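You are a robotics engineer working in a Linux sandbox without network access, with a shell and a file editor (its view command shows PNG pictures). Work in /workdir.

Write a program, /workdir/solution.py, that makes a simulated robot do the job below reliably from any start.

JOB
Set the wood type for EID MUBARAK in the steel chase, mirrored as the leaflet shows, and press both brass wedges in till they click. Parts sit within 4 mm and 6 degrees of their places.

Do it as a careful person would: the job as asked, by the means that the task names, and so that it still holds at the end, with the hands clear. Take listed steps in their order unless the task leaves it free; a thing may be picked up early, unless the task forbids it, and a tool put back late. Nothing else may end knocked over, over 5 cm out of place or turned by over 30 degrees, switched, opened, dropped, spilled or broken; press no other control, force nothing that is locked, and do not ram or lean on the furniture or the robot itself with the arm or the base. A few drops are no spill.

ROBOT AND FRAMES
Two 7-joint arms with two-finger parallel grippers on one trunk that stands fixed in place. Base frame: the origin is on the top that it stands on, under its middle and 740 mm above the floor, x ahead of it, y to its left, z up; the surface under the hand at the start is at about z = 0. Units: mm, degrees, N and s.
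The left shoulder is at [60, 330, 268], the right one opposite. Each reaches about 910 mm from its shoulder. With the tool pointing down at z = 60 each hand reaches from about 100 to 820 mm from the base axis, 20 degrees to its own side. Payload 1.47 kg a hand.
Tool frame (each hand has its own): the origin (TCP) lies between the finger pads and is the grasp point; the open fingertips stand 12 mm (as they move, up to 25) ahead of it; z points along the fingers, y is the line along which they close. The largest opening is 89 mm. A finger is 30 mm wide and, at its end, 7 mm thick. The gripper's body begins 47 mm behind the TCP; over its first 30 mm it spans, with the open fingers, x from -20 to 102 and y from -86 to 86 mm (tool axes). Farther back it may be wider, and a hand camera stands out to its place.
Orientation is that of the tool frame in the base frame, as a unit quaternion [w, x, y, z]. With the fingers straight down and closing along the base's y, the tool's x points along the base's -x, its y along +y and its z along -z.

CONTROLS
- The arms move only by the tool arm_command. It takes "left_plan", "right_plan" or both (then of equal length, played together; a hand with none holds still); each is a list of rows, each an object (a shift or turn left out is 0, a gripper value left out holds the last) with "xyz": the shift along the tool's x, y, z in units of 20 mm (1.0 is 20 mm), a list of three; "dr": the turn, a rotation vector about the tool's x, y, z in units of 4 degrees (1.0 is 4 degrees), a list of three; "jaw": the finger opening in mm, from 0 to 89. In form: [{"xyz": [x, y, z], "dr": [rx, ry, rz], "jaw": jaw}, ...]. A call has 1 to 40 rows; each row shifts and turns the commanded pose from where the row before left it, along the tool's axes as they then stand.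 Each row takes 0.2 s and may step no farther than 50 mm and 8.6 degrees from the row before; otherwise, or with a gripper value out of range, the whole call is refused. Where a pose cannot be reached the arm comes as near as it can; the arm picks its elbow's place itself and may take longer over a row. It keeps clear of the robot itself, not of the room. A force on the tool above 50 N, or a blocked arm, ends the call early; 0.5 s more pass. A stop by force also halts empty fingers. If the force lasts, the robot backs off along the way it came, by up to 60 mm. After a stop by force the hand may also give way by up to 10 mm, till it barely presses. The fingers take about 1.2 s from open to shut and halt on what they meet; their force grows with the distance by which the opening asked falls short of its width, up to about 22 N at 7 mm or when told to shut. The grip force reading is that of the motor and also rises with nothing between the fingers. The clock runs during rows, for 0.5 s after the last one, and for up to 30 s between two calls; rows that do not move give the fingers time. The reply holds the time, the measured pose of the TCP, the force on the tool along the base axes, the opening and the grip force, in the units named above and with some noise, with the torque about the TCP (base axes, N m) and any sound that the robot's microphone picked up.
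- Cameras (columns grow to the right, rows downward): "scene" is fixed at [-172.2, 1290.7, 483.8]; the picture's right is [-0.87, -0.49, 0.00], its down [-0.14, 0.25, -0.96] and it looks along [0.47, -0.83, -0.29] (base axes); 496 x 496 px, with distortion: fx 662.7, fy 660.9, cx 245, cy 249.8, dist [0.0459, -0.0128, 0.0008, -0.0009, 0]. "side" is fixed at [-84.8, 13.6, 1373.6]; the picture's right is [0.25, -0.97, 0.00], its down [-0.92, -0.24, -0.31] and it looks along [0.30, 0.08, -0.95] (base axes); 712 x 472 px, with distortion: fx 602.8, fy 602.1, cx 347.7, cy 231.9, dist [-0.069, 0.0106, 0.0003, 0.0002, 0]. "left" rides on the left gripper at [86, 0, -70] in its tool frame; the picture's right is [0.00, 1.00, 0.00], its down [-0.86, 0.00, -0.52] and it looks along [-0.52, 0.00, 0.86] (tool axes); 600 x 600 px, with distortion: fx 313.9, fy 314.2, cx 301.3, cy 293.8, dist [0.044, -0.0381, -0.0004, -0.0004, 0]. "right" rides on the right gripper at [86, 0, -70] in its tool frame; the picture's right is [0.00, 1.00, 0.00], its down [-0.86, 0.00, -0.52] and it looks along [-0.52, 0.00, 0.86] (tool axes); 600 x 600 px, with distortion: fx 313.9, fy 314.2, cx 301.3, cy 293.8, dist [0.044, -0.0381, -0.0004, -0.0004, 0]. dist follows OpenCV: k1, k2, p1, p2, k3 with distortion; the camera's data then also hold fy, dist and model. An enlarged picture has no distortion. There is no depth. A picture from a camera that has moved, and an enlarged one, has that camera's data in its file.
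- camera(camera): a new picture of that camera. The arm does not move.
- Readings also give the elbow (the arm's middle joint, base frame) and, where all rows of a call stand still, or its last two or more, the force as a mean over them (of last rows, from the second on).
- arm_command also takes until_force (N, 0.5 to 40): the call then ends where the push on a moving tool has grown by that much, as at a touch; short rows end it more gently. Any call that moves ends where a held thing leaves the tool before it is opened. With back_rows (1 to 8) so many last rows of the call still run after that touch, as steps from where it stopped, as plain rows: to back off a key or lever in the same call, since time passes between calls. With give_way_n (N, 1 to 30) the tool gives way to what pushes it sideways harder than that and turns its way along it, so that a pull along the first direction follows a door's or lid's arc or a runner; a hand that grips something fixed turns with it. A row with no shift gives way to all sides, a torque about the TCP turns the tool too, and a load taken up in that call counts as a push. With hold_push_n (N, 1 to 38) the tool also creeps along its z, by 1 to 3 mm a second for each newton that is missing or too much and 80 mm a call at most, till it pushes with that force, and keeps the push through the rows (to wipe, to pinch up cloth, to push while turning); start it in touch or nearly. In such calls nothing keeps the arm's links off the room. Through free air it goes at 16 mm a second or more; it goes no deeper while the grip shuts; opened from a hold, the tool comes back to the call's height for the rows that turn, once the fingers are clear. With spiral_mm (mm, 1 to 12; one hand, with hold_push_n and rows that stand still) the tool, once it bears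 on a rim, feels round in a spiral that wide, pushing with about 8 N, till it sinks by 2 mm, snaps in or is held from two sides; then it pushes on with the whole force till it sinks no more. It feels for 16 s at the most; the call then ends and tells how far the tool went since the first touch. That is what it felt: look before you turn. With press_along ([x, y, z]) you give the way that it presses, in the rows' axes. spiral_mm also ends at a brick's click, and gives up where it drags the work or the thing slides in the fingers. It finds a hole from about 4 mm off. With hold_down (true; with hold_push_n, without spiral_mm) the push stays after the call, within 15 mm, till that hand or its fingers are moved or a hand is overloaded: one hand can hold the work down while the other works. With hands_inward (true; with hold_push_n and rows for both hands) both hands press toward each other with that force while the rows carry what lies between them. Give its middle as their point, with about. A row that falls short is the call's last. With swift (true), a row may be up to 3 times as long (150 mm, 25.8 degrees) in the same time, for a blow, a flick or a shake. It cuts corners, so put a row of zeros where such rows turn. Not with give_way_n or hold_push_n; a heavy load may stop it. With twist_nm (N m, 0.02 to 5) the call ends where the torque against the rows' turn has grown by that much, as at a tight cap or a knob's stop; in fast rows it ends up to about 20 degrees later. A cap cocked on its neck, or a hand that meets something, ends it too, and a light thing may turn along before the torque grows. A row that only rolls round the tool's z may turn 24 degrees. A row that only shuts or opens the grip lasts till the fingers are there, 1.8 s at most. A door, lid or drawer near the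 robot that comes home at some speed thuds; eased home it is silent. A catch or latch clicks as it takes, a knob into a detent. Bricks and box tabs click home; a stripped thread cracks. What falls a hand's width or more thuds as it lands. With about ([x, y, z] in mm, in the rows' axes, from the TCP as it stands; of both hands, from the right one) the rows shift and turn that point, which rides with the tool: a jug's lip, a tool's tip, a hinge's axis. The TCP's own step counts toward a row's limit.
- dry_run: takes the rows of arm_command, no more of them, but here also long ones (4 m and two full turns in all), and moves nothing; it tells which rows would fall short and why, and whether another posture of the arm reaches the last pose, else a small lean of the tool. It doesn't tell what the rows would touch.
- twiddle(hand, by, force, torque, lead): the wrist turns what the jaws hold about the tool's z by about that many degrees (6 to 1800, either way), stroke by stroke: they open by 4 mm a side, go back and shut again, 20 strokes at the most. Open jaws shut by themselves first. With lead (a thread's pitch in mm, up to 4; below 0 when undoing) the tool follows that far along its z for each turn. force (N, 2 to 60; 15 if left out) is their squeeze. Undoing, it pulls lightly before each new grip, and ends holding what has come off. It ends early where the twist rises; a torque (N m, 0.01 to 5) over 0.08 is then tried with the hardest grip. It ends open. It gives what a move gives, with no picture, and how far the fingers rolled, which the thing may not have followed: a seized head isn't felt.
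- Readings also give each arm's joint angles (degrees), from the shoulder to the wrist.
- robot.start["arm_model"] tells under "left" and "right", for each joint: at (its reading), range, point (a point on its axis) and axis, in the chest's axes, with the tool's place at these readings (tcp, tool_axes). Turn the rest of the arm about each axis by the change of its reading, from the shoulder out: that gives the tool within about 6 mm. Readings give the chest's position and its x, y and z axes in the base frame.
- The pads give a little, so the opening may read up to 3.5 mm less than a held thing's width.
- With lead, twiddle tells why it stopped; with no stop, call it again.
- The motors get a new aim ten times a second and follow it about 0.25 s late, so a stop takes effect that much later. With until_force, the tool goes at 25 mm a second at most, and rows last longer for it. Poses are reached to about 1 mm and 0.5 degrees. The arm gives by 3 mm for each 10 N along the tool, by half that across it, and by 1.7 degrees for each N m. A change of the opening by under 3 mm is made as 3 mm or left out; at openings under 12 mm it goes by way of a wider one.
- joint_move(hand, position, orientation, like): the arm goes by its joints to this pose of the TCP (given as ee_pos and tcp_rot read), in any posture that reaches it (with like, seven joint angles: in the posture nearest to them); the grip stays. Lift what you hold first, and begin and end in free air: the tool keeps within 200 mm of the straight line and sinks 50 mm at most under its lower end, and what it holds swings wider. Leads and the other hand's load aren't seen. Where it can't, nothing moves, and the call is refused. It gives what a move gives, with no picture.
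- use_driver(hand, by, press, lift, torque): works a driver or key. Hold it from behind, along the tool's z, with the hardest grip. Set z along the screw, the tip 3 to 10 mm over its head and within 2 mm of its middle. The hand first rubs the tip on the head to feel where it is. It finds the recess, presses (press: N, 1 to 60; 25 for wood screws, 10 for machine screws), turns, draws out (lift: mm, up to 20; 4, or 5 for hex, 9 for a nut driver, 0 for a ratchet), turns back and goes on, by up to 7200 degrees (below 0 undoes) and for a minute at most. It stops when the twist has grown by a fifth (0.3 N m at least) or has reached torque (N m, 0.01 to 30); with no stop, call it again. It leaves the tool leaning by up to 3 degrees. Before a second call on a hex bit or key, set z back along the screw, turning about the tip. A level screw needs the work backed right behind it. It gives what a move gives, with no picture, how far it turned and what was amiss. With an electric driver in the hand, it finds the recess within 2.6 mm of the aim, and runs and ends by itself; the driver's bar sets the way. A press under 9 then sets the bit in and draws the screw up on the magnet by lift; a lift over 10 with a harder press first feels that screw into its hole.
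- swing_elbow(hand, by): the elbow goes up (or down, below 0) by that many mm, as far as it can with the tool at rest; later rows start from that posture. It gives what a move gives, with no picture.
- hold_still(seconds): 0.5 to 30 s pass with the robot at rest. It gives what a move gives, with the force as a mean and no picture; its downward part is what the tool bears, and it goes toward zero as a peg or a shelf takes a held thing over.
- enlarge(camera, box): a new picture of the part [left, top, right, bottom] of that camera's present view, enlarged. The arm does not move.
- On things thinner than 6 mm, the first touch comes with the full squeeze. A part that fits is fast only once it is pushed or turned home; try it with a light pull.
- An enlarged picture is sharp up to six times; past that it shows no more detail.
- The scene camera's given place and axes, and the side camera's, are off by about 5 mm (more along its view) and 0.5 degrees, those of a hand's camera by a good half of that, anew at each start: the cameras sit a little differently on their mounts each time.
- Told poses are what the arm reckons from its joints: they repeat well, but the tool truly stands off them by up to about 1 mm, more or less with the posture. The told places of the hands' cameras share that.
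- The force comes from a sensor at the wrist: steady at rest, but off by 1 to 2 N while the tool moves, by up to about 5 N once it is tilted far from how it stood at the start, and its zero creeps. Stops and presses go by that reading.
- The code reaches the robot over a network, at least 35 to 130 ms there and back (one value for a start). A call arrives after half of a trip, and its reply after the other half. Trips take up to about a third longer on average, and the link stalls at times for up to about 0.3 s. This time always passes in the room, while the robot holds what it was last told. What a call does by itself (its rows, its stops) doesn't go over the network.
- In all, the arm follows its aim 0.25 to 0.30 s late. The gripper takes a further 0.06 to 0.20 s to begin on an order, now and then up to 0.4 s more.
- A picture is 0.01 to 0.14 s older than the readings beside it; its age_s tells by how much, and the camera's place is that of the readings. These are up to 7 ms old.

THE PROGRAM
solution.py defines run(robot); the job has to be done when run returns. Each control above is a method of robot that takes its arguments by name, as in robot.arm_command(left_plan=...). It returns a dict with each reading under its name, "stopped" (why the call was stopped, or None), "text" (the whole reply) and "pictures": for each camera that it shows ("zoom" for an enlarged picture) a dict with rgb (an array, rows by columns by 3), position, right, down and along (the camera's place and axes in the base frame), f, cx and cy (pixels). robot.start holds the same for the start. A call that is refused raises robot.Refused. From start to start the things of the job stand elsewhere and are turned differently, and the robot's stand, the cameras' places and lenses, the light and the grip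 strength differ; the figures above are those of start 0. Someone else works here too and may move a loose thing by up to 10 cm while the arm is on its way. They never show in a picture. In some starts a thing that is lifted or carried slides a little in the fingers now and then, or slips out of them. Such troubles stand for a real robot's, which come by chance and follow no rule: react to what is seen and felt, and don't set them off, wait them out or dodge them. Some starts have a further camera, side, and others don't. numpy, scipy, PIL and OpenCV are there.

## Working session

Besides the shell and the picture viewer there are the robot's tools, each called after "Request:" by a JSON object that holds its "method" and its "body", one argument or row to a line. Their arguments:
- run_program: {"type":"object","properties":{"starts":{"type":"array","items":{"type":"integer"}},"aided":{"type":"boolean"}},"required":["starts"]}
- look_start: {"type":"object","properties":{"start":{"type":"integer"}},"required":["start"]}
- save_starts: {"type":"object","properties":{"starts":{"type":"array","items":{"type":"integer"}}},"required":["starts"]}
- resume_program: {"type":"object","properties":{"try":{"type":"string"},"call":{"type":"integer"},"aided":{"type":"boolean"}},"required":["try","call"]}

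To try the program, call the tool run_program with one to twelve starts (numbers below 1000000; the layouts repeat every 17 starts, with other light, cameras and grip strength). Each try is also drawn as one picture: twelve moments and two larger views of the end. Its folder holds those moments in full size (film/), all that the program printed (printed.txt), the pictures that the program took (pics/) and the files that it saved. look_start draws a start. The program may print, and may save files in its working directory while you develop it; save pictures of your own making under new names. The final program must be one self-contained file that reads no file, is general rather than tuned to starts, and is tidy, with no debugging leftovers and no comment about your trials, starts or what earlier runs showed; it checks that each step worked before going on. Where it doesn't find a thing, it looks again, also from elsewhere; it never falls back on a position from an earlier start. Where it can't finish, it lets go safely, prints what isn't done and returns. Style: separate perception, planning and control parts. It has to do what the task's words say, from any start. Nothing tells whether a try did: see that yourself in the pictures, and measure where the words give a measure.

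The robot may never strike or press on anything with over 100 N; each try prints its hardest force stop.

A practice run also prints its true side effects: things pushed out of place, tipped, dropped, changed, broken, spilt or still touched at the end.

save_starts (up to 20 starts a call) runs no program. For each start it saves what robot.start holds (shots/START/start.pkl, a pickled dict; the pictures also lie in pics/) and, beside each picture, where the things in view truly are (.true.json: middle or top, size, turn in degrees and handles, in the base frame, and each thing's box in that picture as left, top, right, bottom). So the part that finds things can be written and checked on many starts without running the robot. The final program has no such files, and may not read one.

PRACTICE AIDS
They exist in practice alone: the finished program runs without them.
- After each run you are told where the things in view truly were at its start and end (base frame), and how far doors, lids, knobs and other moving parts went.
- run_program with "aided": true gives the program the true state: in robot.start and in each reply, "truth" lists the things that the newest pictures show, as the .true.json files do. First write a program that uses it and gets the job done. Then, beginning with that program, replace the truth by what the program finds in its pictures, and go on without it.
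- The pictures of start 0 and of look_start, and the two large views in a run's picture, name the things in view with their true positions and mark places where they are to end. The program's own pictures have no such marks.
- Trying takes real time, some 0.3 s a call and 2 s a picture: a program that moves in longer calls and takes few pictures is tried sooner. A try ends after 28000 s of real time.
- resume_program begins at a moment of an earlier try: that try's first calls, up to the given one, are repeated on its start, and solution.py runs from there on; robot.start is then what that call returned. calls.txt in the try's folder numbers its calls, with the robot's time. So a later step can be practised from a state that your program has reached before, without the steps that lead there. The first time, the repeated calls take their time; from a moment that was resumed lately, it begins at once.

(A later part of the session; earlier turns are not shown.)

```bash
cd /workdir; cat src/40_job.py
```

```text
# ======================================================================================
# The job
# ======================================================================================

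SLIDE_FORCE, TOUCH_FORCE, FEELING_FORCE, EASING_FORCE, PRESS_FORCES = 5.0, 6.0, 8.0, 14.0, (30.0, 39.0)
RELEASE_ROOM = 8.0
ALL_ROUND = [(heading, 0) for heading in range(0, 360, 45)]


class CannotFinish(Exception):
    pass


class Job:
    def __init__(self, robot):
        self.start = robot.start
        self.hands = Hands(robot)
        self.scene = Scene()
        self.planner = Planner(robot.start, self.scene, self.hands.postures)
        self.clicked, self.doubted, self.in_view = [], [], []

    # ---- Getting about ----

    def travel(self, side, posture, pose=None, load=None):
        """Takes an arm to a posture by joint moves, or by rows where those are refused; tells whether it did."""
        hands, avoid = self.hands, []
        for _ in range(10):
            space = self.planner.space(side, hands.opening(side), load=load)
            route = space.joint_route(hands.postures[side], posture, avoid)
            if route is None:
                return False
            for via in route:
                before, last = hands.postures[side], np.array_equal(via, posture)
                aim = pose if last and pose is not None else space.arm.forward(via)[0]
                stop = hands.joint_move(side, aim, via)
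                if stop == "refused":
                    poses = space.tool_way(before, via)
                    trouble = "no way" if poses is None else hands.shortfall(side, poses)
                    if last and "no clear posture" in trouble:
                        return False
                    if trouble:
                        avoid.append(np.array([before, via]))
                        break
                    stop = hands.follow(side, [*poses[:-1], aim])
                if stop or last:
                    return not stop
                if np.abs(hands.postures[side] - via).max() > 10:
                    break
        return False

    def park(self, side):
        return self.planner.is_parked(side) or self.travel(side, self.planner.parking(side))

    def reach(self, side, posture, pose):
        """Brings an empty hand to a pose, with the other arm out of its way."""
        self.park(SIDES[1 - SIDES.index(side)])
        if np.abs(self.hands.postures[side] - posture).max() < 20:
            poses = between(self.hands.aims[side], pose)
            if self.planner.space(side, self.hands.opening(side)).hand_slack(poses).min() > 3:
                if not self.hands.follow(side, poses):
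                    return True
        return self.travel(side, posture, pose)

    def reach_any(self, poses, costs):
        """Brings a hand to one of the poses; gives its side and the pose's index, or None."""
        tried = set()
        for side, posture, k in self.planner.look(poses, costs):
            if len(tried) < 8 and (side, k) not in tried:
                tried.add((side, k))
                if self.reach(side, posture, poses[k]):
                    return side, k
        return None

    def carry(self, side, part, above, put):
        """Takes a held part to the pose above its place, level where the arm can."""
        hands, width = self.hands, self.hands.opening(side)
        load = body(part.kind, inverse(hands.aims[side]) @ part.pose)
        space = self.planner.space(side, width, load=load)
        cost, poses = space.level_route(hands.postures[side], hands.aims[side], above, between(above, put))
        if cost < 20 and not hands.shortfall(side, [*poses, put]):
            arrived = not hands.follow(side, poses)
        else:
            higher = shift(z=25) @ above
            _, postures, costs = space.stances(put, between(put, higher))
            costs = costs + self.planner.effort(side, postures)
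            tries = (hands.holds(side, width) and self.travel(side, posture, higher, load)
                     for posture in postures[np.argsort(costs)[:3]])
            arrived = (not hands.follow(side, lift_of(hands.aims[side], 25)) and any(tries)
                       and not hands.follow(side, [above]))
        part.pose = hands.aims[side] @ load.pose
        return arrived

    # ---- Looking ----

    def well_seen(self, picture, steepest=50.0):
        arms, postures = self.planner.arms, self.hands.postures
        balls = [np.vstack([arms[side].column, arms[side].balls(postures[side])]) for side in SIDES]
        balls += [b for side in SIDES for b in [placed_balls(self.hands.tool(side), BODY_BALLS)]
                  if np.linalg.norm(b[:, :3] - picture.eye, axis=1).min() > 30]
        return self.scene.well_seen(picture, np.vstack([MAST_BALLS, *balls]), steepest)

    def inspect(self, side, place, radius=85.0):
        """Takes a sharp picture round a place and brings the scene up to date with it."""
        scene, picture = self.scene, self.hands.picture(side, place, radius)
        sees_chase = scene.follow_chase(picture)
        self.in_view = scene.take_in(picture, self.well_seen(picture, 62))
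        for part in self.in_view:
            if sees_chase and part.slot and part not in self.clicked and not scene.sits(part, part.slot):
                part.slot = None
        return picture

    def looks_at(self, place, radius, headings, slants, most, apart):
        """Inspects a place from one side after another, and yields the pictures."""
        tried = []
        while len(tried) < most:
            poses, costs = slanted_views(place, headings, slants, self.hands.mounts["left"], tried, apart)
            choice = self.reach_any(poses, costs) if poses else None
            if choice is None:
                return
            picture = self.inspect(choice[0], place, radius)
            tried.append(picture.eye)
            yield picture

    def scan(self, side, picture):
        """Looks closer at what may be unknown parts in a wide picture; gives the cells that it covers."""
        scene, mask = self.scene, self.well_seen(picture)
        scene.follow_chase(picture, search=True)
        left, misses = mask.copy(), 0
        while misses < 2 and not scene.is_complete():
            spots = scene.unknown_spots(picture, left)
            if not spots:
                break
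            count, place = len(scene.parts), spots[0][1]
            self.inspect(side, place)
            left &= np.linalg.norm((TABLE - place)[..., :2], axis=-1) > 30
            misses += len(scene.parts) <= count
        return mask

    def search(self, unseen, found, height, pictures=None):
        """Looks over the table from a height, where most is unseen, until something is found."""
        unseen, tried = unseen.copy(), []
        enough = 0.015 * unseen.sum()
        while not found() and unseen.sum() > enough and len(tried) < 12:
            poses, costs = survey_poses(unseen, height, self.hands.mounts["left"], tried)
            choice = self.reach_any(poses, costs) if poses else None
            if choice is None:
                break
            tried.append(poses[choice[1]])
            picture = self.hands.picture(choice[0])
            unseen[self.scan(choice[0], picture)] = 0
            if pictures is not None:
                pictures.append(picture)
        return found()

    def likely_cells(self, near=None):
        """Weights for where on the table to look first: round a place, else before the leaflet."""
        shoulders = [arm.shoulder for arm in self.planner.arms.values()]
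        reach = np.min([np.linalg.norm((TABLE - shoulder)[..., :2], axis=-1) for shoulder in shoulders], 0)
        cells = self.scene.open_table() & (reach > 75) & (reach < 800) & (np.linalg.norm(TABLE, axis=-1) > 80)
        if near is not None:
            return cells * (np.linalg.norm((TABLE - near)[..., :2], axis=-1) < 150) * 1.0
        x, y, _ = np.moveaxis(apply(inverse(self.scene.leaflet), TABLE), -1, 0)
        return cells * (TABLE[..., 0] > 60) * (np.abs(x) < 470) * (y > -470) * (y < 130) * 1.0

    def find_leaflet(self):
        """Calibrates the hands' cameras and finds the leaflet, raising and tilting the hands if need be."""
        hands, shots = self.hands, self.start["pictures"]
        fixed = [Picture(shot) for name, shot in shots.items() if name not in SIDES]
        taken = {side: [shots[side]] for side in SIDES}
        pictures = []
        for tilt, yaw in ((0, 0), (22, 0), (0, 35), (0, -70)):
            for side in SIDES:
                if tilt or yaw:
                    place, axes = hands.aims[side][:3, 3], pose_of(axes=hands.aims[side][:3, :3])
                    hands.follow(side, [flat(*place + 2 * tilt * Z, yaw) @ axes @ turn(Y, -tilt)])
                    taken[side].append(hands.shoot(side))
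                hands.calibrate(side, taken[side])
                pictures.append(hands.as_picture(side, taken[side][-1]))
            self.scene.leaflet = find_leaflet(fixed + pictures)
            if self.scene.leaflet is not None:
                return pictures
        raise CannotFinish("the leaflet was not found")

    def survey(self):
        scene = self.scene
        pictures = self.find_leaflet()
        unseen = self.likely_cells()
        for side, picture in zip(SIDES, pictures[-2:]):
            unseen[self.scan(side, picture)] = 0
        self.search(unseen, lambda: False, 370, pictures)
        if not self.find(lambda: scene.chase is not None):
            raise CannotFinish("the chase was not found")
        pose, matches = refine_leaflet(pictures, scene.leaflet)
        if matches.max() > 0.5:
            scene.leaflet = pose
        scene.boards = find_boards(pictures, scene.open_table() & ~scene.over_chase(TABLE, 4))

    def find(self, found, near=None):
        """Searches near a place first, then all over the table and from lower down."""
        if found() or near is not None and self.search(self.likely_cells(near), found, 260):
            return True
        return any(self.search(self.likely_cells(), found, height) for height in (330, 250))

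    def look_round(self, kind, near, most):
        """Looks at a place from several sides for what is lacking of a kind, however it may lie."""
        scene, pictures = self.scene, []
        for picture in self.looks_at(near * (1, 1, 0) + 15 * Z, 125, ALL_ROUND, ((40, 0), (25, 3)), most, 110):
            pictures.append(picture)
            if scene.lacks(kind) and kind != "wedge":
                scene.find_tumbled(picture, kind, near, 108)
                if scene.lacks(kind) and len(pictures) > 1:
                    scene.find_bare(pictures, kind, near)
            if not scene.lacks(kind):
                return True
        return False

    def find_parts(self, kind):
        """Finds what is lacking of a kind: where it was last seen, then from above, then place by place."""
        scene, near = self.scene, self.scene.last_seen.get(kind)
        if near is not None and self.look_round(kind, near, 6) or self.find(lambda: not scene.lacks(kind), near):
            return
        places = TABLE[::20, ::20][self.likely_cells()[::20, ::20] > 0]
        far = np.linalg.norm(places - (scene.chase[:3, 3] if near is None else near), axis=1)
        if not any(self.look_round(kind, place, 3) for place in places[np.argsort(far)]):
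            raise CannotFinish("the " + kind + " was not found")

    def study_block(self, block):
        """Looks at a bare block's sides until its glyph is seen."""
        edge = block.pose[:2, np.abs(block.pose[2, :3]).argmin()]
        headings = [(np.degrees(np.arctan2(edge[1], edge[0])) + side + askew, abs(askew) / 12)
                    for side in (0, 90, 180, 270) for askew in (0, 20, -20)]
        pictures = []
        for picture in self.looks_at(block.pose[:3, 3], 55, headings, ((42, 0), (30, 2)), 4, 120):
            pictures.append(picture)
            if block in self.scene.parts:
                self.scene.find_glyph(pictures, block)
            if block.sure or block not in self.scene.parts:
                return

    def study_wedge(self, wedge):
        """Looks along a wedge's length until it is sure which end is the tapered one."""
        length = np.degrees(np.arctan2(wedge.pose[1, 1], wedge.pose[0, 1]))
        headings = [(length + end + askew, abs(askew) / 12) for end in (0, 180) for askew in (0, 25, -25)]
        for picture in self.looks_at(wedge.pose[:3, 3], 55, headings, ((38, 0), (28, 1)), 3, 70):
            if wedge in self.scene.parts:
                self.scene.find_taper(picture, wedge)
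            if wedge.sure or wedge not in self.scene.parts:
                return

    def check(self, slots):
        """Looks at the blocks in these slots from above; tells whether they all sit. Those that are in
        none of several views are given up."""
        unseen = [part for part in map(self.scene.in_slot, slots) if part and part.kind != "wedge"]
        middle = np.mean([part.pose[:3, 3] for part in unseen], 0)
        for _ in self.looks_at(middle, 125, ALL_ROUND, ((12, 0), (28, 2)), 4, 70):
            unseen = [part for part in unseen if part in self.scene.parts and part not in self.in_view]
            if not unseen:
                break
        for part in unseen:
            self.scene.forget(part)
        return all(self.scene.in_slot(slot) for slot in slots)

    # ---- Moving a part ----

    def pick(self, part, step):
        """Looks at a part from above it, grips and lifts it. Gives None when it holds it, else what was amiss."""
        hands, side, grasp = self.hands, step.side, step.grasp
        expected = part.pose
        if not self.reach(side, step.posture, approach_of(expected @ grasp.pose)[-1]):
            return "unreachable"
        self.inspect(side, expected[:3, 3])
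        if part not in self.scene.parts or distance(part.pose, expected) > 9 or angle_between(part.pose, expected) > 9:
            return "elsewhere"
        pick = part.pose @ grasp.pose
        way_in = np.array([*approach_of(pick)[-2::-1], pick])
        if self.planner.space(side, grasp.opening, part).hand_slack(way_in).min() < -0.8:
            return "elsewhere"
        if hands.shortfall(side, [*way_in, *lift_of(pick)]):
            return "unreachable"
        if abs(hands.opening(side) - grasp.opening) > 2:
            hands.set_jaw(side, grasp.opening)
        hands.follow(side, way_in, until_force=TOUCH_FORCE)
        amiss = "missed"
        if distance(hands.tool(side), pick) < 2.5:
            hands.set_jaw(side, grasp.width - 10)
            if hands.holds(side, grasp.width):
                height = max(LIFT + CHASE_FLOOR - lowest(part.kind, part.pose), 20)
                gently = TOUCH_FORCE if self.scene.over_chase(pick[:3, 3], 10) else None
                hands.follow(side, lift_of(hands.aims[side], height), until_force=gently)
                if hands.tool(side)[2, 3] > pick[2, 3] + 5 or not hands.holds(side, grasp.width):
                    part.pose, part.held, part.slot = hands.aims[side] @ inverse(grasp.pose), True, None
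                    return None
                amiss = "fast"
            elif hands.opening(side) < grasp.width - 8:
                self.scene.forget(part)
            hands.set_jaw(side, grasp.opening)
        hands.follow(side, approach_of(hands.aims[side]))
        return amiss

    def put(self, part, step):
        """Takes a held part to the step's goal and lowers it there; tells whether it stands there."""
        hands, scene, side = self.hands, self.scene, step.side
        in_hand, goal_in_chase = inverse(step.grasp.pose), inverse(scene.chase) @ step.goal

        def entry():
            return (entry_of(part.kind, scene.chase @ goal_in_chase) if step.final else step.goal) @ inverse(in_hand)

        for _ in range(4):
            if not hands.holds(side, step.grasp.width) or not self.carry(side, part, shift(z=LIFT) @ entry(), entry()):
                return False
            picture = hands.picture(side)
            tool = hands.tool(side)
            part.pose = tool @ in_hand
            is_new_wedge = step.final and part.kind == "wedge" and part not in self.doubted
            if is_new_wedge and hangs_upside_down(picture, part.pose, tool):
                part.sure = False
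                self.doubted.append(part)
                return False
            if scene.follow_held(picture, part, tool):
                in_hand = inverse(tool) @ part.pose
            part.pose = hands.aims[side] @ in_hand
            if step.final and not scene.follow_chase(picture, search=True) and not self.find_chase_holding(side, part):
                return False
            above = shift(z=LIFT) @ entry()
            if distance(above, hands.aims[side]) < 10 and angle_between(above, hands.aims[side]) < 12:
                stands = self.lower(part, step, entry())
                if stands or not step.final or not hands.holds(side, step.grasp.width):
                    return stands
        return False

    def lower(self, part, step, entry):
        """Lowers a held part by feel and slides a block toward its neighbour.
        Tells whether it got down; if not, it is raised again."""
        hands, side = self.hands, step.side
        in_hand = inverse(hands.aims[side]) @ part.pose
        near, bottom = shift(z=LIFT - 8) @ entry, shift(z=1.0 if step.final else -1.0) @ entry
        hands.follow(side, [near, *between(near, bottom, 3)], until_force=TOUCH_FORCE)
        if step.final:
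            self.work_in(step, entry[2, 3], 3.0 if part.kind == "wedge" else 1.0)
        short = hands.tool(side)[2, 3] - entry[2, 3]
        if not step.final and short > 4:
            self.scene.bumps.append(step.goal[:3, 3])
        is_down = short < (5.5 if step.final else 11) and hands.holds(side, step.grasp.width)
        if not is_down:
            hands.follow(side, lift_of(hands.aims[side], max(LIFT - short, 1)))
        elif step.final and part.kind != "wedge":
            start, ahead = shift(z=max(1 - short, 0)) @ hands.aims[side], self.scene.chase[:3, 0]
            way = SIDE_GAP + 1 - (start - entry)[:3, 3] @ ahead
            hands.follow(side, between(start, shift(*way * ahead) @ start, 1), until_force=SLIDE_FORCE)
        part.pose = hands.aims[side] @ in_hand
        return is_down

    def work_in(self, step, home, proud):
        """Works a held part down that has met the slot's rim or a neighbour: straight on, else feeling
        round. The hand is to end so much proud of its home height."""
        hands, side = self.hands, step.side

        def is_short(least, most):
            return least < hands.tool(side)[2, 3] - home < most and hands.holds(side, step.grasp.width)

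        for _ in range(2):
            if is_short(proud + 2, CHASE_TOP - CHASE_FLOOR + 2):
                bottom = shift(z=home + proud - hands.tool(side)[2, 3]) @ hands.aims[side]
                hands.follow(side, between(hands.aims[side], bottom, 0.7), until_force=EASING_FORCE)
            if is_short(6, 26):
                hands.feel_round(side, FEELING_FORCE, 3.5)

    def find_chase_holding(self, side, part):
        """Looks for the chase from higher up, with a part in the hand."""
        hands = self.hands
        in_hand = inverse(hands.aims[side]) @ part.pose
        for _ in range(2):
            higher = lift_of(hands.aims[side], 90)
            if not self.planner.space(side).can_follow(hands.postures[side], higher) or hands.follow(side, higher):
                return False
            part.pose = hands.aims[side] @ in_hand
            if self.scene.follow_chase(hands.picture(side), search=True):
                return True
        return False

    def put_aside(self, part, step):
        """Brings a held part over a free spot, if it can, and lowers it as it hangs."""
        hands, side = self.hands, step.side
        in_hand, up = inverse(hands.aims[side]) @ part.pose, upper_axis(part.pose)
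        for spot in self.planner.spots(part):
            put = shift(*spot[:2], np.abs(up) @ HALF[part.kind]) @ level(part.pose, up) @ inverse(in_hand)
            if not hands.holds(side, step.grasp.width):
                return
            is_free = self.planner.space(side, step.grasp.opening).hand_slack(put[None])[0] > 0
            if is_free and self.carry(side, part, shift(z=LIFT) @ put, put):
                break
        self.set_down(side, part)

    def set_down(self, side, part):
        """Lowers a held part straight down until it touches."""
        start = self.hands.aims[side]
        bottom = shift(z=-1.5 - lowest(part.kind, part.pose)) @ start
        self.hands.follow(side, between(start, bottom, 5), until_force=TOUCH_FORCE)
        part.pose = self.hands.aims[side] @ inverse(start) @ part.pose

    def release(self, side, part):
        hands = self.hands
        part.held, part.felt = False, True
        hands.set_jaw(side, max(hands.opening(side), 20) + RELEASE_ROOM)
        way_up = lift_of(hands.aims[side], CLEAR_HEIGHT)
        is_free = self.planner.space(side, hands.opening(side)).hand_slack(way_up[-1:])[0] > 0
        hands.follow(side, way_up if is_free else lift_of(hands.aims[side]))

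    def take_step(self, part, step):
        """Carries out a step and looks at where the part is then. Gives what was amiss, or None."""
        amiss = self.pick(part, step)
        if amiss:
            return amiss
        if not self.put(part, step):
            amiss = "unreachable"
            self.put_aside(part, step)
        if not self.hands.holds(step.side, step.grasp.width):
            amiss = "lost"
            self.scene.forget(part)
        self.release(step.side, part)
        self.inspect(step.side, part.pose[:3, 3] * (1, 1, 0) + 15 * Z, 110)
        return amiss

    # ---- Filling the chase ----

    def fill(self, slot):
        """Brings a part of the slot's kind into it. Where there is no step, it looks again and plans tightly."""
        scene, failed, looked_again = self.scene, [], False
        for _ in range(24):
            if scene.lacks(slot.kind):
                self.find_parts(slot.kind)
            goal = scene.chase @ slot.pose
            part = min(scene.loose(slot.kind), key=lambda loose: distance(loose.pose, goal))
            if not part.sure and not scene.sits(part, slot):
                (self.study_block if part.is_bare else self.study_wedge)(part)
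                if part not in scene.parts:
                    continue
            if scene.sits(part, slot):
                part.slot = slot
                return
            self.planner.tight = looked_again
            moved, step = self.planner.next_move(part, goal, [key for key in failed if failed.count(key) > 1])
            if moved in self.clicked or step is None and looked_again:
                break
            if step is None:
                failed, looked_again, moved.felt = [], True, False
                next(self.looks_at(moved.pose[:3, 3], 85, ALL_ROUND, ((12, 0), (28, 2)), 1, 0), None)
                continue
            amiss = self.take_step(moved, step)
            self.planner.tight = False
            if amiss in (None, "lost"):
                failed, looked_again = [], False
            else:
                failed += [step.key] * (2 if amiss == "unreachable" else 1)
                moved.felt &= amiss != "missed"
        raise CannotFinish("the " + slot.kind + " could not be set")

    def press(self, wedge):
        """Presses a wedge home with the shut fingertips; tells whether it clicked."""
        hands = self.hands
        for force in PRESS_FORCES:
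            for side, posture, touch in self.planner.pressing(wedge)[:6]:
                above, near, heard = shift(z=CLEAR_HEIGHT) @ touch, shift(z=5) @ touch, len(hands.sounds)
                hands.set_jaw(side, 0)
                if not self.reach(side, posture, above):
                    continue
                if not hands.follow(side, between(above, near), until_force=TOUCH_FORCE):
                    hands.follow(side, between(near, shift(z=-4 - 0.3 * force) @ touch, 1), until_force=force)
                hands.follow(side, [above], jaw=47)
                if any(word in sound for sound in hands.sounds[heard:] for word in ("snap", "click")):
                    return True
                self.inspect(side, wedge.pose[:3, 3], 110)
                break
            if wedge.slot is None:
                break
        return False

    def is_fast(self, wedge):
        """Tries with a light pull whether a wedge that did not click is fast. If not, it is taken out."""
        step = self.planner.clearing(wedge, ())
        if step is not None and self.take_step(wedge, step) == "fast":
            return True
        wedge.sure = False
        return False

    def set_line(self, line):
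        """Sets a line's blocks in their order, checks them, and locks them with a wedge."""
        scene, slots = self.scene, [slot for slot in SLOTS if slot.line is line]
        for _ in range(3 * len(slots)):
            empty = [slot for slot in slots if scene.in_slot(slot) is None]
            if not empty:
                wedge = scene.in_slot(slots[-1])
                if self.press(wedge) or wedge.slot and self.is_fast(wedge):
                    self.clicked.append(wedge)
                    return
            elif empty[0].kind != "wedge" or self.check(slots[:-1]):
                self.fill(empty[0])
        raise CannotFinish("a line could not be locked")

    def run(self):
        self.survey()
        for line in LINES:
            self.set_line(line)
        if not self.check(SLOTS):
            raise CannotFinish("not all blocks were seen in their places at the end")

    def let_go(self):
        """Sets down what a hand still holds, and takes the hands up and clear."""
        hands = self.hands
        for part in [part for part in self.scene.parts if part.held]:
            side = min(SIDES, key=lambda side: distance(hands.aims[side], part.pose))
            self.set_down(side, part)
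            self.release(side, part)
        for side in SIDES:
            if hands.aims[side][2, 3] < 140:
                hands.follow(side, lift_of(hands.aims[side], 150 - hands.aims[side][2, 3]), until_force=20)

    def report(self):
        missing = ", ".join(slot.kind for slot in SLOTS if self.scene.in_slot(slot) is None) or "nothing"
        return "not in its place: %s; wedges pressed home: %d of %d" % (missing, len(self.clicked), len(LINES))


def run(robot):
    job = Job(robot)
    try:
        job.run()
        print("Done: the type is set and both wedges are pressed home.")
    except (CannotFinish, robot.Refused) as reason:
        print("Not finished: %s (%s)." % (reason, job.report()))
    finally:
        job.let_go()
```

```bash
cd /workdir; cat src/00_head.py src/30_control.py
```

```text
"""Sets the mirrored wood type for EID MUBARAK in the chase and locks both lines with the wedges.

The file has five parts: the shapes of the things, perception, planning, control and the job.
Units are mm, degrees, N and s. A pose is a 4 x 4 matrix, in the base frame unless said otherwise.
"""
import copy
import heapq
import itertools
from collections import namedtuple

import cv2
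import numpy as np
from scipy.spatial import ConvexHull, Delaunay
from scipy.spatial.transform import Rotation

# ======================================================================================
# Geometry, and the shapes of the things
# ======================================================================================

X, Y, Z = np.eye(3)
Box = namedtuple("Box", "pose half")


def unit(v):
    return v / np.maximum(np.linalg.norm(v, axis=-1, keepdims=True), 1e-9)


def dot(a, b):
    return np.sum(a * b, -1)


def swing(axis, a, b):
    """The angle about an axis that takes a to b."""
    return np.degrees(np.arctan2(dot(axis, np.cross(a, b)), dot(a, b) - dot(a, axis) * dot(b, axis)))


def pose_of(place=(0, 0, 0), axes=np.eye(3)):
    pose = np.eye(4)
    pose[:3, :3], pose[:3, 3] = axes, place
    return pose


def shift(x=0.0, y=0.0, z=0.0):
    return pose_of((x, y, z))


def turn(axis, angle):
    return pose_of(axes=Rotation.from_rotvec(np.multiply(axis, angle), degrees=True).as_matrix())


def flat(x, y, z, yaw):
    return shift(x, y, z) @ turn(Z, yaw)


def inverse(pose):
    return pose_of(-pose[:3, :3].T @ pose[:3, 3], pose[:3, :3].T)


def apply(pose, points):
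    return np.asarray(points) @ pose[:3, :3].T + pose[:3, 3]


def turn_vector(axes):
    return Rotation.from_matrix(axes[..., :3, :3]).as_rotvec(degrees=True)


def distance(a, b):
    return float(np.linalg.norm(a[:3, 3] - b[:3, 3]))


def angle_between(a, b):
    return float(np.linalg.norm(turn_vector(a[:3, :3].T @ b[:3, :3])))


def yaw_of(pose):
    return float(np.degrees(np.arctan2(pose[1, 0], pose[0, 0])))


def grid(*axes):
    return np.stack(np.meshgrid(*axes, indexing="ij"), -1).astype(float)


def corners(box):
    return apply(box.pose, grid(*[(-1, 1)] * 3).reshape(-1, 3) * box.half)


def box_distance(box, points):
    """Distance of points from a box; below zero inside it."""
    over = np.abs((points - box.pose[:3, 3]) @ box.pose[:3, :3]) - box.half
    return np.linalg.norm(np.maximum(over, 0), axis=-1) + np.minimum(over.max(-1), 0)


def rectangle(half_x, half_y, y=0.0):
    return [(half_x, y - half_y), (half_x, y + half_y), (-half_x, y + half_y), (-half_x, y - half_y)]


def arc(x, radius, start, end):
    return [(x + radius * np.cos(a), radius * np.sin(a)) for a in np.radians(np.linspace(start, end, 21))]


def mirror_x(half):
    return half + [(-x, y) for x, y in half[::-1] if x]


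def mirror_y(half):
    return half + [(x, -y) for x, y in half[::-1] if y]


# The raised faces of the type as they are to be seen from above: an outline, then its holes.
GLYPHS = {
    "crescent": [arc(-1.8, 14.6, -129, 129) + arc(-8.1, 11.6, 104, -104)[1:-1]],
    "star": [mirror_x([(0, 13.9), (4.2, 4.2), (14.7, 3.1), (6.8, -3.8), (9.1, -14.1), (0, -8.7)])],
    "E": [[(-9.5, 15), (9.5, 15), (9.5, -15), (-9.5, -15), (-9.5, -9.8), (4.3, -9.8), (4.3, -2), (-5.3, -2),
           (-5.3, 3.2), (4.3, 3.2), (4.3, 9.8), (-9.5, 9.8)]],
    "I": [rectangle(2.6, 15)],
    "D": [mirror_y([(11.5, 15), (-1.3, 15), (-5.3, 13.8), (-8.8, 10.2), (-10.9, 5.3), (-11.5, 0)]),
          mirror_y([(6.3, 9.8), (-0.3, 9.8), (-2.3, 9.3), (-4.4, 7.2), (-5.7, 4), (-6.3, 0)])],
    "M": [mirror_x([(0, -1.3), (10.9, 15), (16, 15), (16, -15), (10.8, -15), (10.8, 5), (0, -10.9)])],
    "U": [mirror_x([(0, -9.8), (3.2, -9), (5, -7.7), (6.5, -5.7), (7.1, -3.2), (7.1, 15), (12.3, 15),
                    (12.3, -3.9), (11.4, -8.1), (8.5, -12), (4.7, -14.2), (0, -15)])],
    "B": [[(10.7, 15), (1, 15), (-2.6, 14.4), (-5.8, 12.6), (-8.1, 9.8), (-8.8, 6.1), (-8.1, 3.3), (-6.9, 1.5),
           (-8.1, 0.4), (-10.2, -2.8), (-10.7, -6.1), (-10, -9.5), (-7.6, -12.5), (-4.2, -14.4), (0.4, -15),
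           (10.7, -15)],
          [(5.5, -1.9), (5.5, -9.8), (-0.4, -9.8), (-2.8, -9.3), (-5.1, -7.2), (-5.4, -5.5), (-4, -3), (-0.8, -1.8)],
          [(5.5, 9.8), (5.5, 3.4), (1.3, 3.3), (-2.3, 4.5), (-3.4, 6.4), (-2.1, 8.8), (1.3, 9.8)]],
    "A": [mirror_x([(3.1, 15), (13.5, -13), (13.5, -15), (8.7, -15), (6.1, -8.6)]), mirror_x([(0, 8), (4.2, -3.3)])],
    "R": [[(11.3, 15), (-0.1, 15), (-3.5, 14.4), (-6.8, 12.6), (-9.2, 9.7), (-10.2, 5.6), (-9.4, 2.4), (-6.9, -0.9),
           (-3.8, -3.1), (-11.2, -12.6), (-11.2, -15), (-6.3, -15), (2.7, -3.5), (6, -3.5), (6, -15), (11.3, -15)],
          [(6, 9.8), (6, 1.8), (0.2, 1.8), (-2.4, 2.5), (-4.6, 4.7), (-4.8, 6.1), (-3.4, 8.5), (0.2, 9.8)]],
    "K": [[(-11.6, 15), (-12.7, 13.5), (-0.8, 1.9), (-12.7, -12.5), (-12.7, -15), (-7.7, -15), (3.3, -2.1),
           (7.6, -5.9), (7.6, -15), (12.8, -15), (12.8, 15), (7.6, 15), (7.6, 1.8), (-6.7, 15)]],
}
RELIEF = 2.0
WIDTHS = {"crescent": 31.0, "E": 22.0, "I": 13.0, "D": 26.0, "star": 33.0, "M": 34.7, "U": 27.5, "B": 24.5,
          "A": 30.0, "R": 25.0, "K": 28.4, "wedge": 15.0}
HALF = {kind: np.array([width / 2, 17.0, 10.5 if kind == "wedge" else 11.5]) for kind, width in WIDTHS.items()}
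WEDGE_CORNERS = np.array([(side * x, y, z) for side in (-1, 1) for y in (-16.65, 16.65)
                          for x, z in ((7.3, 10.15), (7.3, -3.4), (4.85, -10.15))])

# The chase's frame lies on the table under its middle; x runs along the lines, toward their beginning.
CHASE_HALF = np.array([130.0, 68.0, 7.5])
CHASE_BED = (118.6, 56.3)
CHASE_FLOOR, CHASE_TOP = 5.0, 15.0
SLOT_HALF_WIDTH, CHAMFER = 17.6, 1.0
Line = namedtuple("Line", "y half_length kinds")
LINES = (Line(28.0, 71.1, ("crescent", "E", "I", "D", "star", "wedge")),
         Line(-28.0, 109.2, ("M", "U", "B", "A", "R", "A", "K", "wedge")))

Slot = namedtuple("Slot", "kind line pose")


def slots_of(line):
    """The places of a line's parts in the chase's frame, from its beginning on."""
    widths = np.array([WIDTHS[kind] for kind in line.kinds])
    gap = (2 * line.half_length - widths.sum()) / (len(widths) + 1)
    middles = line.half_length - np.cumsum(widths + gap) + widths / 2
    return [Slot(kind, line, shift(x, line.y, CHASE_FLOOR + HALF[kind][2])) for kind, x in zip(line.kinds, middles)]


SLOTS = [slot for line in LINES for slot in slots_of(line)]
CHASE_WALLS = [Box(shift(x, y, CHASE_TOP / 2), np.array([half_x, half_y, CHASE_TOP / 2]) - CHAMFER / 2)
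               for line in LINES for side in (-1, 1)
               for x, y, half_x, half_y in ((0, line.y + side * (SLOT_HALF_WIDTH + 10), CHASE_HALF[0], 10),
                                            (side * (line.half_length + 10), line.y, 10, 20))]

BOARD_HALF = np.array([130.0, 67.5, 4.0])

# The leaflet's frame lies at the middle of its foot; the sheet leans back toward y.
LEAFLET_SIZE, LEAFLET_LEAN = (420.0, 310.0), 30.0
# Its print: left, right, bottom, top, and the brightness against the paper's.
LEAFLET_PRINT = ((-185, 185, 282, 300, 0.65), (-188, -82, 196, 245, 0.3), (-58, 62, 22, 88, 0.3),
                 (75, 195, 19, 83, 0.3), (-66, 50, 192, 238, 0.55), (78, 200, 190, 238, 0.55),
                 (-172, -67, 98, 146, 0.55), (-66, 32, 110, 163, 0.55), (82, 188, 107, 162, 0.55),
                 (-150, -67, 15, 82, 0.55))


# ======================================================================================
# Control
# ======================================================================================

class Hands:
    """The two arms with their grippers and cameras. Moves give the reason for a stop, or None."""

    def __init__(self, robot):
        self.robot = robot
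        self.postures, self.sounds = {}, []
        self.note(robot.start, at_rest=True)
        self.aims = {side: self.tool(side) for side in SIDES}
        self.lenses = {side: robot.start["pictures"][side] for side in SIDES}
        self.told_mounts = {side: inverse(self.tool(side)) @ Picture.told_pose(self.lenses[side]) for side in SIDES}
        self.mounts = dict(self.told_mounts)

    def note(self, reply, at_rest=False):
        self.reply, self.at_rest = reply, at_rest
        self.postures.update({side: np.array(reply[side + "_joint angles"]) for side in SIDES})
        if reply.get("heard"):
            self.sounds.append(str(reply["heard"]))
        return reply.get("stopped")

    def tool(self, side):
        quaternion = np.roll(self.reply[side + "_tcp_rot"], -1)
        return pose_of(self.reply[side + "_ee_pos"], Rotation.from_quat(quaternion).as_matrix())

    def opening(self, side):
        return self.reply[side + "_opening"]

    def holds(self, side, width):
        return -4.5 < self.opening(side) - width < 2.5

    def calibrate(self, side, shots):
        """Finds the camera's true place on its hand from the open fingers in its pictures."""
        pictures = [Picture(shot, self.told_mounts[side]) for shot in shots]
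        found = fit(pictures, finger_rims(), np.eye(4), (4, 4, 4, 0.02, 0.02, 0.02), 6.0)
        if share(found) > 0.7:
            self.mounts[side] = shift(*-found.pose[:3, 3]) @ self.told_mounts[side]
        return share(found) > 0.7

    def come_to_rest(self):
        if not self.at_rest:
            self.note(self.robot.hold_still(seconds=0.6), at_rest=True)

    def shoot(self, camera):
        self.come_to_rest()
        return self.robot.camera(camera=camera)["pictures"][camera]

    def as_picture(self, side, shot):
        tool = self.tool(side)
        return Picture(shot, tool @ self.mounts[side], hand_boxes(tool, self.opening(side)))

    def picture(self, side, middle=None, radius=None):
        """A picture from a hand's camera: all that it sees, or enlarged to this radius round a point."""
        if middle is None:
            return self.as_picture(side, self.shoot(side))
        self.come_to_rest()
        view = Picture(self.lenses[side], self.tool(side) @ self.mounts[side])
        half = int(np.clip(radius / view.pixel_size(middle), 50, view.size.min() / 2))
        column, row = np.clip(view.project(middle), half, view.size - half).astype(int).tolist()
        reply = self.robot.enlarge(camera=side, box=[column - half, row - half, column + half, row + half])
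        return self.as_picture(side, reply["pictures"]["zoom"])

    def rows(self, side, poses):
        rows, last = [], self.aims[side]
        for pose in poses:
            for stage in between(last, pose, 45):
                change, last = inverse(last) @ stage, stage
                rows.append({"xyz": (change[:3, 3] / 20).tolist(), "dr": (turn_vector(change) / 4).tolist()})
        return rows

    def shortfall(self, side, poses):
        """What the robot says against going through the poses; empty if it can."""
        reply = self.robot.dry_run(**{side + "_plan": self.rows(side, poses)[:40]})
        return " ".join(str(reply[key]) for key in reply if "fall short" in key)

    def follow(self, side, poses, jaw=None, until_force=None):
        rows = self.rows(side, poses)
        if jaw is not None:
            rows[0]["jaw"] = float(jaw)
        options = {} if until_force is None else {"until_force": until_force}
        stop = None
        while rows and not stop:
            stop = self.note(self.robot.arm_command(**{side + "_plan": rows[:40]}, **options))
            rows = rows[40:]
        tool = self.tool(side)
        if stop or distance(tool, poses[-1]) > 3 or angle_between(tool, poses[-1]) > 2.5:
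            self.aims[side] = tool
            return stop or "fell short"
        self.aims[side] = poses[-1]
        return None

    def feel_round(self, side, push, radius):
        """Presses a held part down and feels round in a spiral until it sinks."""
        down = -self.aims[side][2, :3]
        self.note(self.robot.arm_command(**{side + "_plan": [{}, {}]}, hold_push_n=push, spiral_mm=radius,
                                         press_along=down.tolist()))
        self.aims[side] = self.tool(side)

    def joint_move(self, side, pose, posture):
        quaternion = np.roll(Rotation.from_matrix(pose[:3, :3]).as_quat(), 1)
        try:
            stop = self.note(self.robot.joint_move(hand=side, position=pose[:3, 3].tolist(),
                                                   orientation=quaternion.tolist(), like=posture.tolist()))
        except self.robot.Refused:
            return "refused"
        arrived = not stop and distance(self.tool(side), pose) < 3
        self.aims[side] = pose if arrived else self.tool(side)
        return None if arrived else stop or "fell short"

    def set_jaw(self, side, opening):
        row = {"jaw": float(np.clip(opening, 0, FULL_OPENING))}
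        return self.note(self.robot.arm_command(**{side + "_plan": [row]}))
```

```bash
cd /workdir; cat src/12_scene.py
```

```text
# ---- What is known of the scene ----

SHARP = 0.75


class Part:
    """A block or a wedge. It may not be sure yet where a block's glyph or a wedge's tapered end is.
    The pose of a part that a hand has put down is known by feel."""

    def __init__(self, kind, pose, sure=True):
        self.kind, self.pose, self.sure = kind, pose, sure
        self.slot = None
        self.held = self.felt = False

    @property
    def is_bare(self):
        return not self.sure and self.kind != "wedge"

    @property
    def shapes(self):
        """The sets of shapes by which it is followed, the more exact one first."""
        return (BARE_SHAPES,) if self.is_bare else (SHAPES, SECOND_SHAPES)


class Scene:
    def __init__(self):
        self.leaflet = self.chase = None
        self.boards, self.parts = [], []
        self.table_points, self.bumps, self.last_seen = [], [], {}

    def forget(self, part):
        self.parts.remove(part)
        self.last_seen[part.kind] = part.pose[:3, 3]

    def boxes(self, without=None):
        boxes = [body(part.kind, part.pose) for part in self.parts if part is not without and not part.held]
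        boxes += [Box(board @ shift(z=BOARD_HALF[2]), BOARD_HALF) for board in self.boards]
        return boxes + ([] if self.chase is None else [Box(self.chase @ shift(z=CHASE_HALF[2]), CHASE_HALF)])

    def bodies(self, without=None):
        return [Box(part.pose, HALF[part.kind] + 0.3 * part.held - 0.2) for part in self.parts if part is not without]

    def held_bodies(self):
        return [body(part.kind, part.pose) for part in self.parts if part.held]

    def blockers(self, place, without=None):
        """The things that may hide a part at a place."""
        walls = [] if self.chase is None else [Box(self.chase @ wall.pose, wall.half) for wall in CHASE_WALLS]
        return ([box for box in self.bodies(without) if box_distance(box, place) < 90]
                + [box for box in walls if box_distance(box, place) < 35])

    def loose(self, kind):
        return [part for part in self.parts if part.kind == kind and part.slot is None]

    def in_slot(self, slot):
        return next((part for part in self.parts if part.slot is slot), None)

    def lacks(self, kind):
        return sum(part.kind == kind for part in self.parts) < sum(slot.kind == kind for slot in SLOTS)

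    def is_complete(self):
        return self.chase is not None and not any(self.lacks(kind) for kind in HALF)

    def open_table(self):
        """The cells of the table's plane that are neither under the leaflet nor behind the wall."""
        x, y, _ = np.moveaxis(apply(inverse(self.leaflet), TABLE), -1, 0)
        return (y < WALL_BEHIND_LEAFLET) & ~((np.abs(x) < LEAFLET_SIZE[0] / 2) & (y > 0))

    def is_on_table(self, places):
        """Whether places lie between things that were seen standing on the table."""
        points = np.array(self.table_points + [corner[:2] for box in self.boxes() for corner in corners(box)])
        return Delaunay(points).find_simplex(places[:, :2]) >= 0

    def over_chase(self, places, rim=0.0):
        if self.chase is None:
            return np.zeros(np.shape(places)[:-1], bool)
        return (np.abs(apply(inverse(self.chase), places)[..., :2]) < CHASE_HALF[:2] + rim).all(-1)

    def floors(self, place, without=None):
        """The heights at which a part's lowest corner may be at a place, each with a doubt about it."""
        if self.over_chase(place, -10):
            floors = {CHASE_FLOOR: 0.0, CHASE_TOP: 0.0}
        else:
            off_board = min([99] + [box_distance(Box(board, BOARD_HALF + 100 * Z), place) for board in self.boards])
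            floors = {0.0: 0.08 * (off_board < -15), 2 * BOARD_HALF[2]: 0.04 * len(self.boards) * (off_board > 15)}
            if self.over_chase(place, 10):
                floors[CHASE_TOP] = 0.0
        for part in self.parts:
            box = body(part.kind, part.pose)
            if part is not without and not part.held and box_distance(box, np.r_[place[:2], part.pose[2, 3]]) < 5:
                floors[corners(box)[:, 2].max()] = 0.02
        return floors

    def well_seen(self, picture, balls, steepest=50.0):
        """The cells of the table over which a picture would show a part well; the balls hide some."""
        rays = TABLE + 20 * Z - picture.eye
        seen = self.open_table() & (-unit(rays)[..., 2] > np.cos(np.radians(steepest)))
        for offset in (20 * X, -20 * X, 20 * Y, -20 * Y):
            seen[seen] = picture.sees(TABLE[seen] + 20 * Z + offset, self.held_bodies())
        ways, centres = unit(rays[seen]), balls[:, :3] - picture.eye
        along = np.clip(ways @ centres.T, 0, np.linalg.norm(rays[seen], axis=1)[:, None])
        squared_gaps = np.sum(centres ** 2, 1) - 2 * along * (ways @ centres.T) + along ** 2
        seen[seen] = (squared_gaps > (0.85 * balls[:, 3]) ** 2).all(1)
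        return seen

    def shows_set_type(self, picture):
        """Whether a picture shows any of the blocks that are set, still in its place."""
        return any(share(fit([picture], SHAPES[part.kind], part.pose, (2, 2, 1, 1, 1, 1), 3.0)) > 0.7
                   for part in self.parts if part.slot and part.kind not in ("I", "wedge"))

    def follow_chase(self, picture, search=False):
        """Finds the chase anew in a picture, with what lies in it; tells whether it did."""
        pose = None
        if self.chase is not None:
            guess = flat(*self.chase[:2, 3], 0, yaw_of(self.chase))
            found = fit([picture], SHAPES["chase"], guess, (2, 30, 1, 0.3, 0.3, 30), 5.0, self.bodies(), guess[:3, :3])
            unmoved = distance(found.pose, self.chase) < 4 and angle_between(found.pose, self.chase) < 1.5
            if is_chase(found) and (unmoved or found.firmness > FIRM):
                pose = found.pose
            elif unmoved and found.hits > 70 and self.shows_set_type(picture):
                pose = found.pose
        if pose is None and search:
            pose = find_chase(picture, self.open_table(), self.held_bodies())
        if pose is None:
            return False
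        for part in self.parts:
            if self.over_chase(part.pose[:3, 3]) and not part.held:
                part.pose = pose @ inverse(self.chase) @ part.pose
        self.chase = pose
        return True

    def follow_part(self, picture, part):
        """Finds a part anew, near where it was thought to be; tells whether it did."""
        kind, place = part.kind, part.pose[:3, 3]
        blockers = self.blockers(place, part)
        levelled = shift(*place) @ level(part.pose, upper_axis(part.pose))
        for felt, shapes in itertools.product((True, False)[not part.felt:], part.shapes):
            if felt:
                found = min((fit([picture], shapes[kind], guess, (3, 3, 0.7, 1, 1, 3), 3.0, blockers)
                             for guess in (part.pose, levelled)), key=lambda option: option.error)
            else:
                found = track(picture, kind, part.pose, self.floors(place, part), blockers, shapes)
            least = 0.7 if shapes[kind].measure is None else 0.8
            if share(found) > least + 0.06 * felt and angle_between(found.pose, part.pose) < 32:
                if kind != "wedge" or shows_brass(picture, found.pose, blockers):
                    part.pose, part.felt = found.pose, felt
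                    return True
        return False

    def is_in_view(self, picture, part):
        shape = part.shapes[0 if part.pose[2, 2] > 0.9 else -1][part.kind]
        points = apply(part.pose, shape.edges(apply(inverse(part.pose), picture.eye))[0])
        return len(points) > 30 and picture.sees(points, self.blockers(part.pose[:3, 3], part)).mean() > 0.6

    def unknown_spots(self, picture, mask):
        """Places in a picture that look like a part where none is known: whether of brass, and where."""
        if not mask.any():
            return []
        spots = [(True, place) for _, place in spot_brass(picture, mask)]
        spots += [(False, place) for score, place in spot_type(picture, mask)
                  if score > 0.7 or not self.over_chase(place, 8)]
        known = [part for part in self.parts if not part.held]
        return [(brass, place) for brass, place in spots
                if all(box_distance(body(part.kind, part.pose), place - 8 * Z * (not brass)) > 5 for part in known)]

    def identify(self, picture, brass, place):
        """Adds the part that a picture shows at a spot, if it shows one."""
        blockers, floors = self.blockers(place), self.floors(place)
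        if brass:
            fits = wedge_fits(picture, place, floors, blockers)
            part = Part("wedge", fits[0].pose, is_clear_cut(fits))
            certain = share(fits[0]) > 0.6 and shows_brass(picture, part.pose, blockers)
        else:
            kind, found = identify_type(picture, place, blockers)
            if kind is None:
                return None
            found = settle(picture, kind, found, floors, blockers)
            part = Part(kind, found.pose)
            doubtful = kind == "I" or not self.lacks(kind)
            certain = share(found) > 0.8 and (not doubtful or shows_wood(picture, kind, found.pose, blockers))
        if not certain or any(distance(other.pose, part.pose) < 11 for other in self.parts):
            return None
        if not self.lacks(part.kind) and (self.over_chase(place, 8) or not self.loose(part.kind)):
            return None
        self.parts.append(part)
        self.table_points.append(part.pose[:2, 3])
        return part

    def take_in(self, picture, mask):
        """Brings the parts over the masked cells up to date with a sharp picture; gives those seen again."""
        seen = []
        for part in list(self.parts):
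            place = part.pose[:3, 3]
            if part.held or not mask[cells_of(place)] or picture.pixel_size(place) > SHARP:
                continue
            if self.is_in_view(picture, part):
                if self.follow_part(picture, part):
                    seen.append(part)
                elif part.slot is None:
                    self.forget(part)
        for brass, place in self.unknown_spots(picture, mask)[:6]:
            if picture.pixel_size(place) < SHARP:
                self.identify(picture, brass, place)
        self.raise_sunken()
        return seen

    def raise_sunken(self):
        """Raises the parts that were seen a little too low onto the table or the board."""
        for part in self.parts:
            if not part.held and not self.over_chase(part.pose[:3, 3]):
                depths = np.array([0, 2 * BOARD_HALF[2]]) - lowest(part.kind, part.pose)
                part.pose = shift(z=depths[depths < 2.5].max(initial=0)) @ part.pose

    def find_tumbled(self, picture, kind, near, radius):
        """Adds a block of this kind that leans or lies on its side near a place, if the picture shows one."""
        places = grid(*[np.arange(-radius, radius + 1, 36)] * 2, [22]).reshape(-1, 3) + near * (1, 1, 0)
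        known = self.bodies()
        guesses = [guess for guess in tumbled_guesses(picture, kind, places[picture.sees(places)])
                   if not any(hides(box, picture.eye, apply(guess, [HALF[kind] * Z - 3 * Z]))[0]
                              and distance(box.pose, guess) < 18 for box in known)]
        fits = [identify_tumbled(picture, kind, guess, self.floors(guess[:3, 3]), self.blockers(guess[:3, 3]))
                for guess in guesses[:16]]
        fits = [found for found in fits if found and all(distance(box.pose, found.pose) > 11 for box in known)]
        if fits:
            self.parts.append(Part(kind, max(fits, key=merit).pose))

    def find_bare(self, pictures, kind, near):
        """Adds a block of this kind that hides its glyph, if the last picture and another show it near a place."""
        picture, known, guesses = pictures[-1], self.bodies(), []
        for guess in bare_guesses(picture, kind, near):
            is_new = all(distance(guess, other) > 8 or angle_between(guess, other) > 25 for other in guesses)
            if len(guesses) < 10 and is_new and not any(hides(box, picture.eye, guess[:3, 3]) for box in known):
                guesses.append(guess)
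        options = []
        for guess in guesses:
            floors, blockers = self.floors(guess[:3, 3]), self.blockers(guess[:3, 3])
            found = fit([picture], BARE_SHAPES[kind], guess, FREE, 3.0, blockers)
            found = settle(picture, kind, found, floors, blockers, BARE_SHAPES)
            if share(found) > 0.75 and all(distance(box.pose, found.pose) > 11 for box in known):
                for other in pictures[:-1]:
                    again = fit([other], BARE_SHAPES[kind], found.pose, (4, 4, 1, 1, 1, 2), 4.0, blockers)
                    if share(again) > 0.72 and min(found.hits, again.hits) > 60:
                        options.append((merit(found) + merit(again), found.pose))
        if options:
            self.parts.append(Part(kind, max(options, key=lambda option: option[0])[1], sure=False))

    def find_glyph(self, pictures, block):
        """Settles how a bare block lies, as far as the pictures tell."""
        kind, blockers, options = block.kind, self.blockers(block.pose[:3, 3], block), []
        for pose in like_poses(kind, block.pose):
            glyphs, woods = ([fit([picture], shapes[kind], pose, (4, 4, 1, 1, 1, 4), 3.0, blockers)
                              for picture in pictures] for shapes in (SHAPES, BARE_SHAPES))
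            options.append((sum(map(merit, glyphs)) + 0.5 * sum(map(merit, woods)), pose, glyphs[-1]))
        _, block.pose, glyph = max(options, key=lambda option: option[0])
        block.sure = share(glyph) > 0.75 and glyph.seen > 0.45 * len(SHAPES[kind].signs)
        block.felt = False

    def find_taper(self, picture, wedge):
        """Settles how a wedge lies, from a picture along its length."""
        place = wedge.pose[:3, 3]
        fits = wedge_fits(picture, place, self.floors(place, wedge), self.blockers(place, wedge))
        if share(fits[0]) > 0.7:
            wedge.pose, wedge.sure, wedge.felt = fits[0].pose, is_clear_cut(fits), False
            self.raise_sunken()

    def follow_held(self, picture, part, tool):
        """Finds how a held part sits in the fingers; tells whether it did."""
        for shapes in part.shapes:
            found = fit_in_hand(picture, shapes, part.kind, part.pose, tool)
            if share(found) > 0.65:
                part.pose = found.pose
                return True
        return False

    def in_the_way(self, part, pose, room, others):
        """The one of the others that comes nearest to a part in this pose, if it leaves less room; else None."""
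        points = apply(pose, grid(*[np.linspace(-half, half, 9) for half in HALF[part.kind]]).reshape(-1, 3))
        gaps = {other: box_distance(body(other.kind, other.pose), points).min()
                for other in others if other is not part}
        return min((other for other in gaps if gaps[other] < room), key=gaps.get, default=None)

    def misfit(self, part, slot):
        """How far a part is from its place: its shift in the chase's axes, and the angle."""
        goal = self.chase @ slot.pose
        turns = (0, 180) if part.kind in ("I", "wedge") else (0,)
        return apply(inverse(goal), part.pose[:3, 3]), min(angle_between(goal @ turn(Z, a), part.pose) for a in turns)

    def sits(self, part, slot):
        """Whether a part is well within what is allowed; a wedge may still stand proud."""
        offset, angle = self.misfit(part, slot)
        middle, allowed = ((1, 0, 1), (2.8, 2.0, 3.5)) if part.kind == "wedge" else ((0.5, 0, 0.8), (2.8, 2.0, 2.0))
        return bool(np.all(np.abs(offset - middle) < allowed)) and angle < 4.5 and not part.is_bare
```

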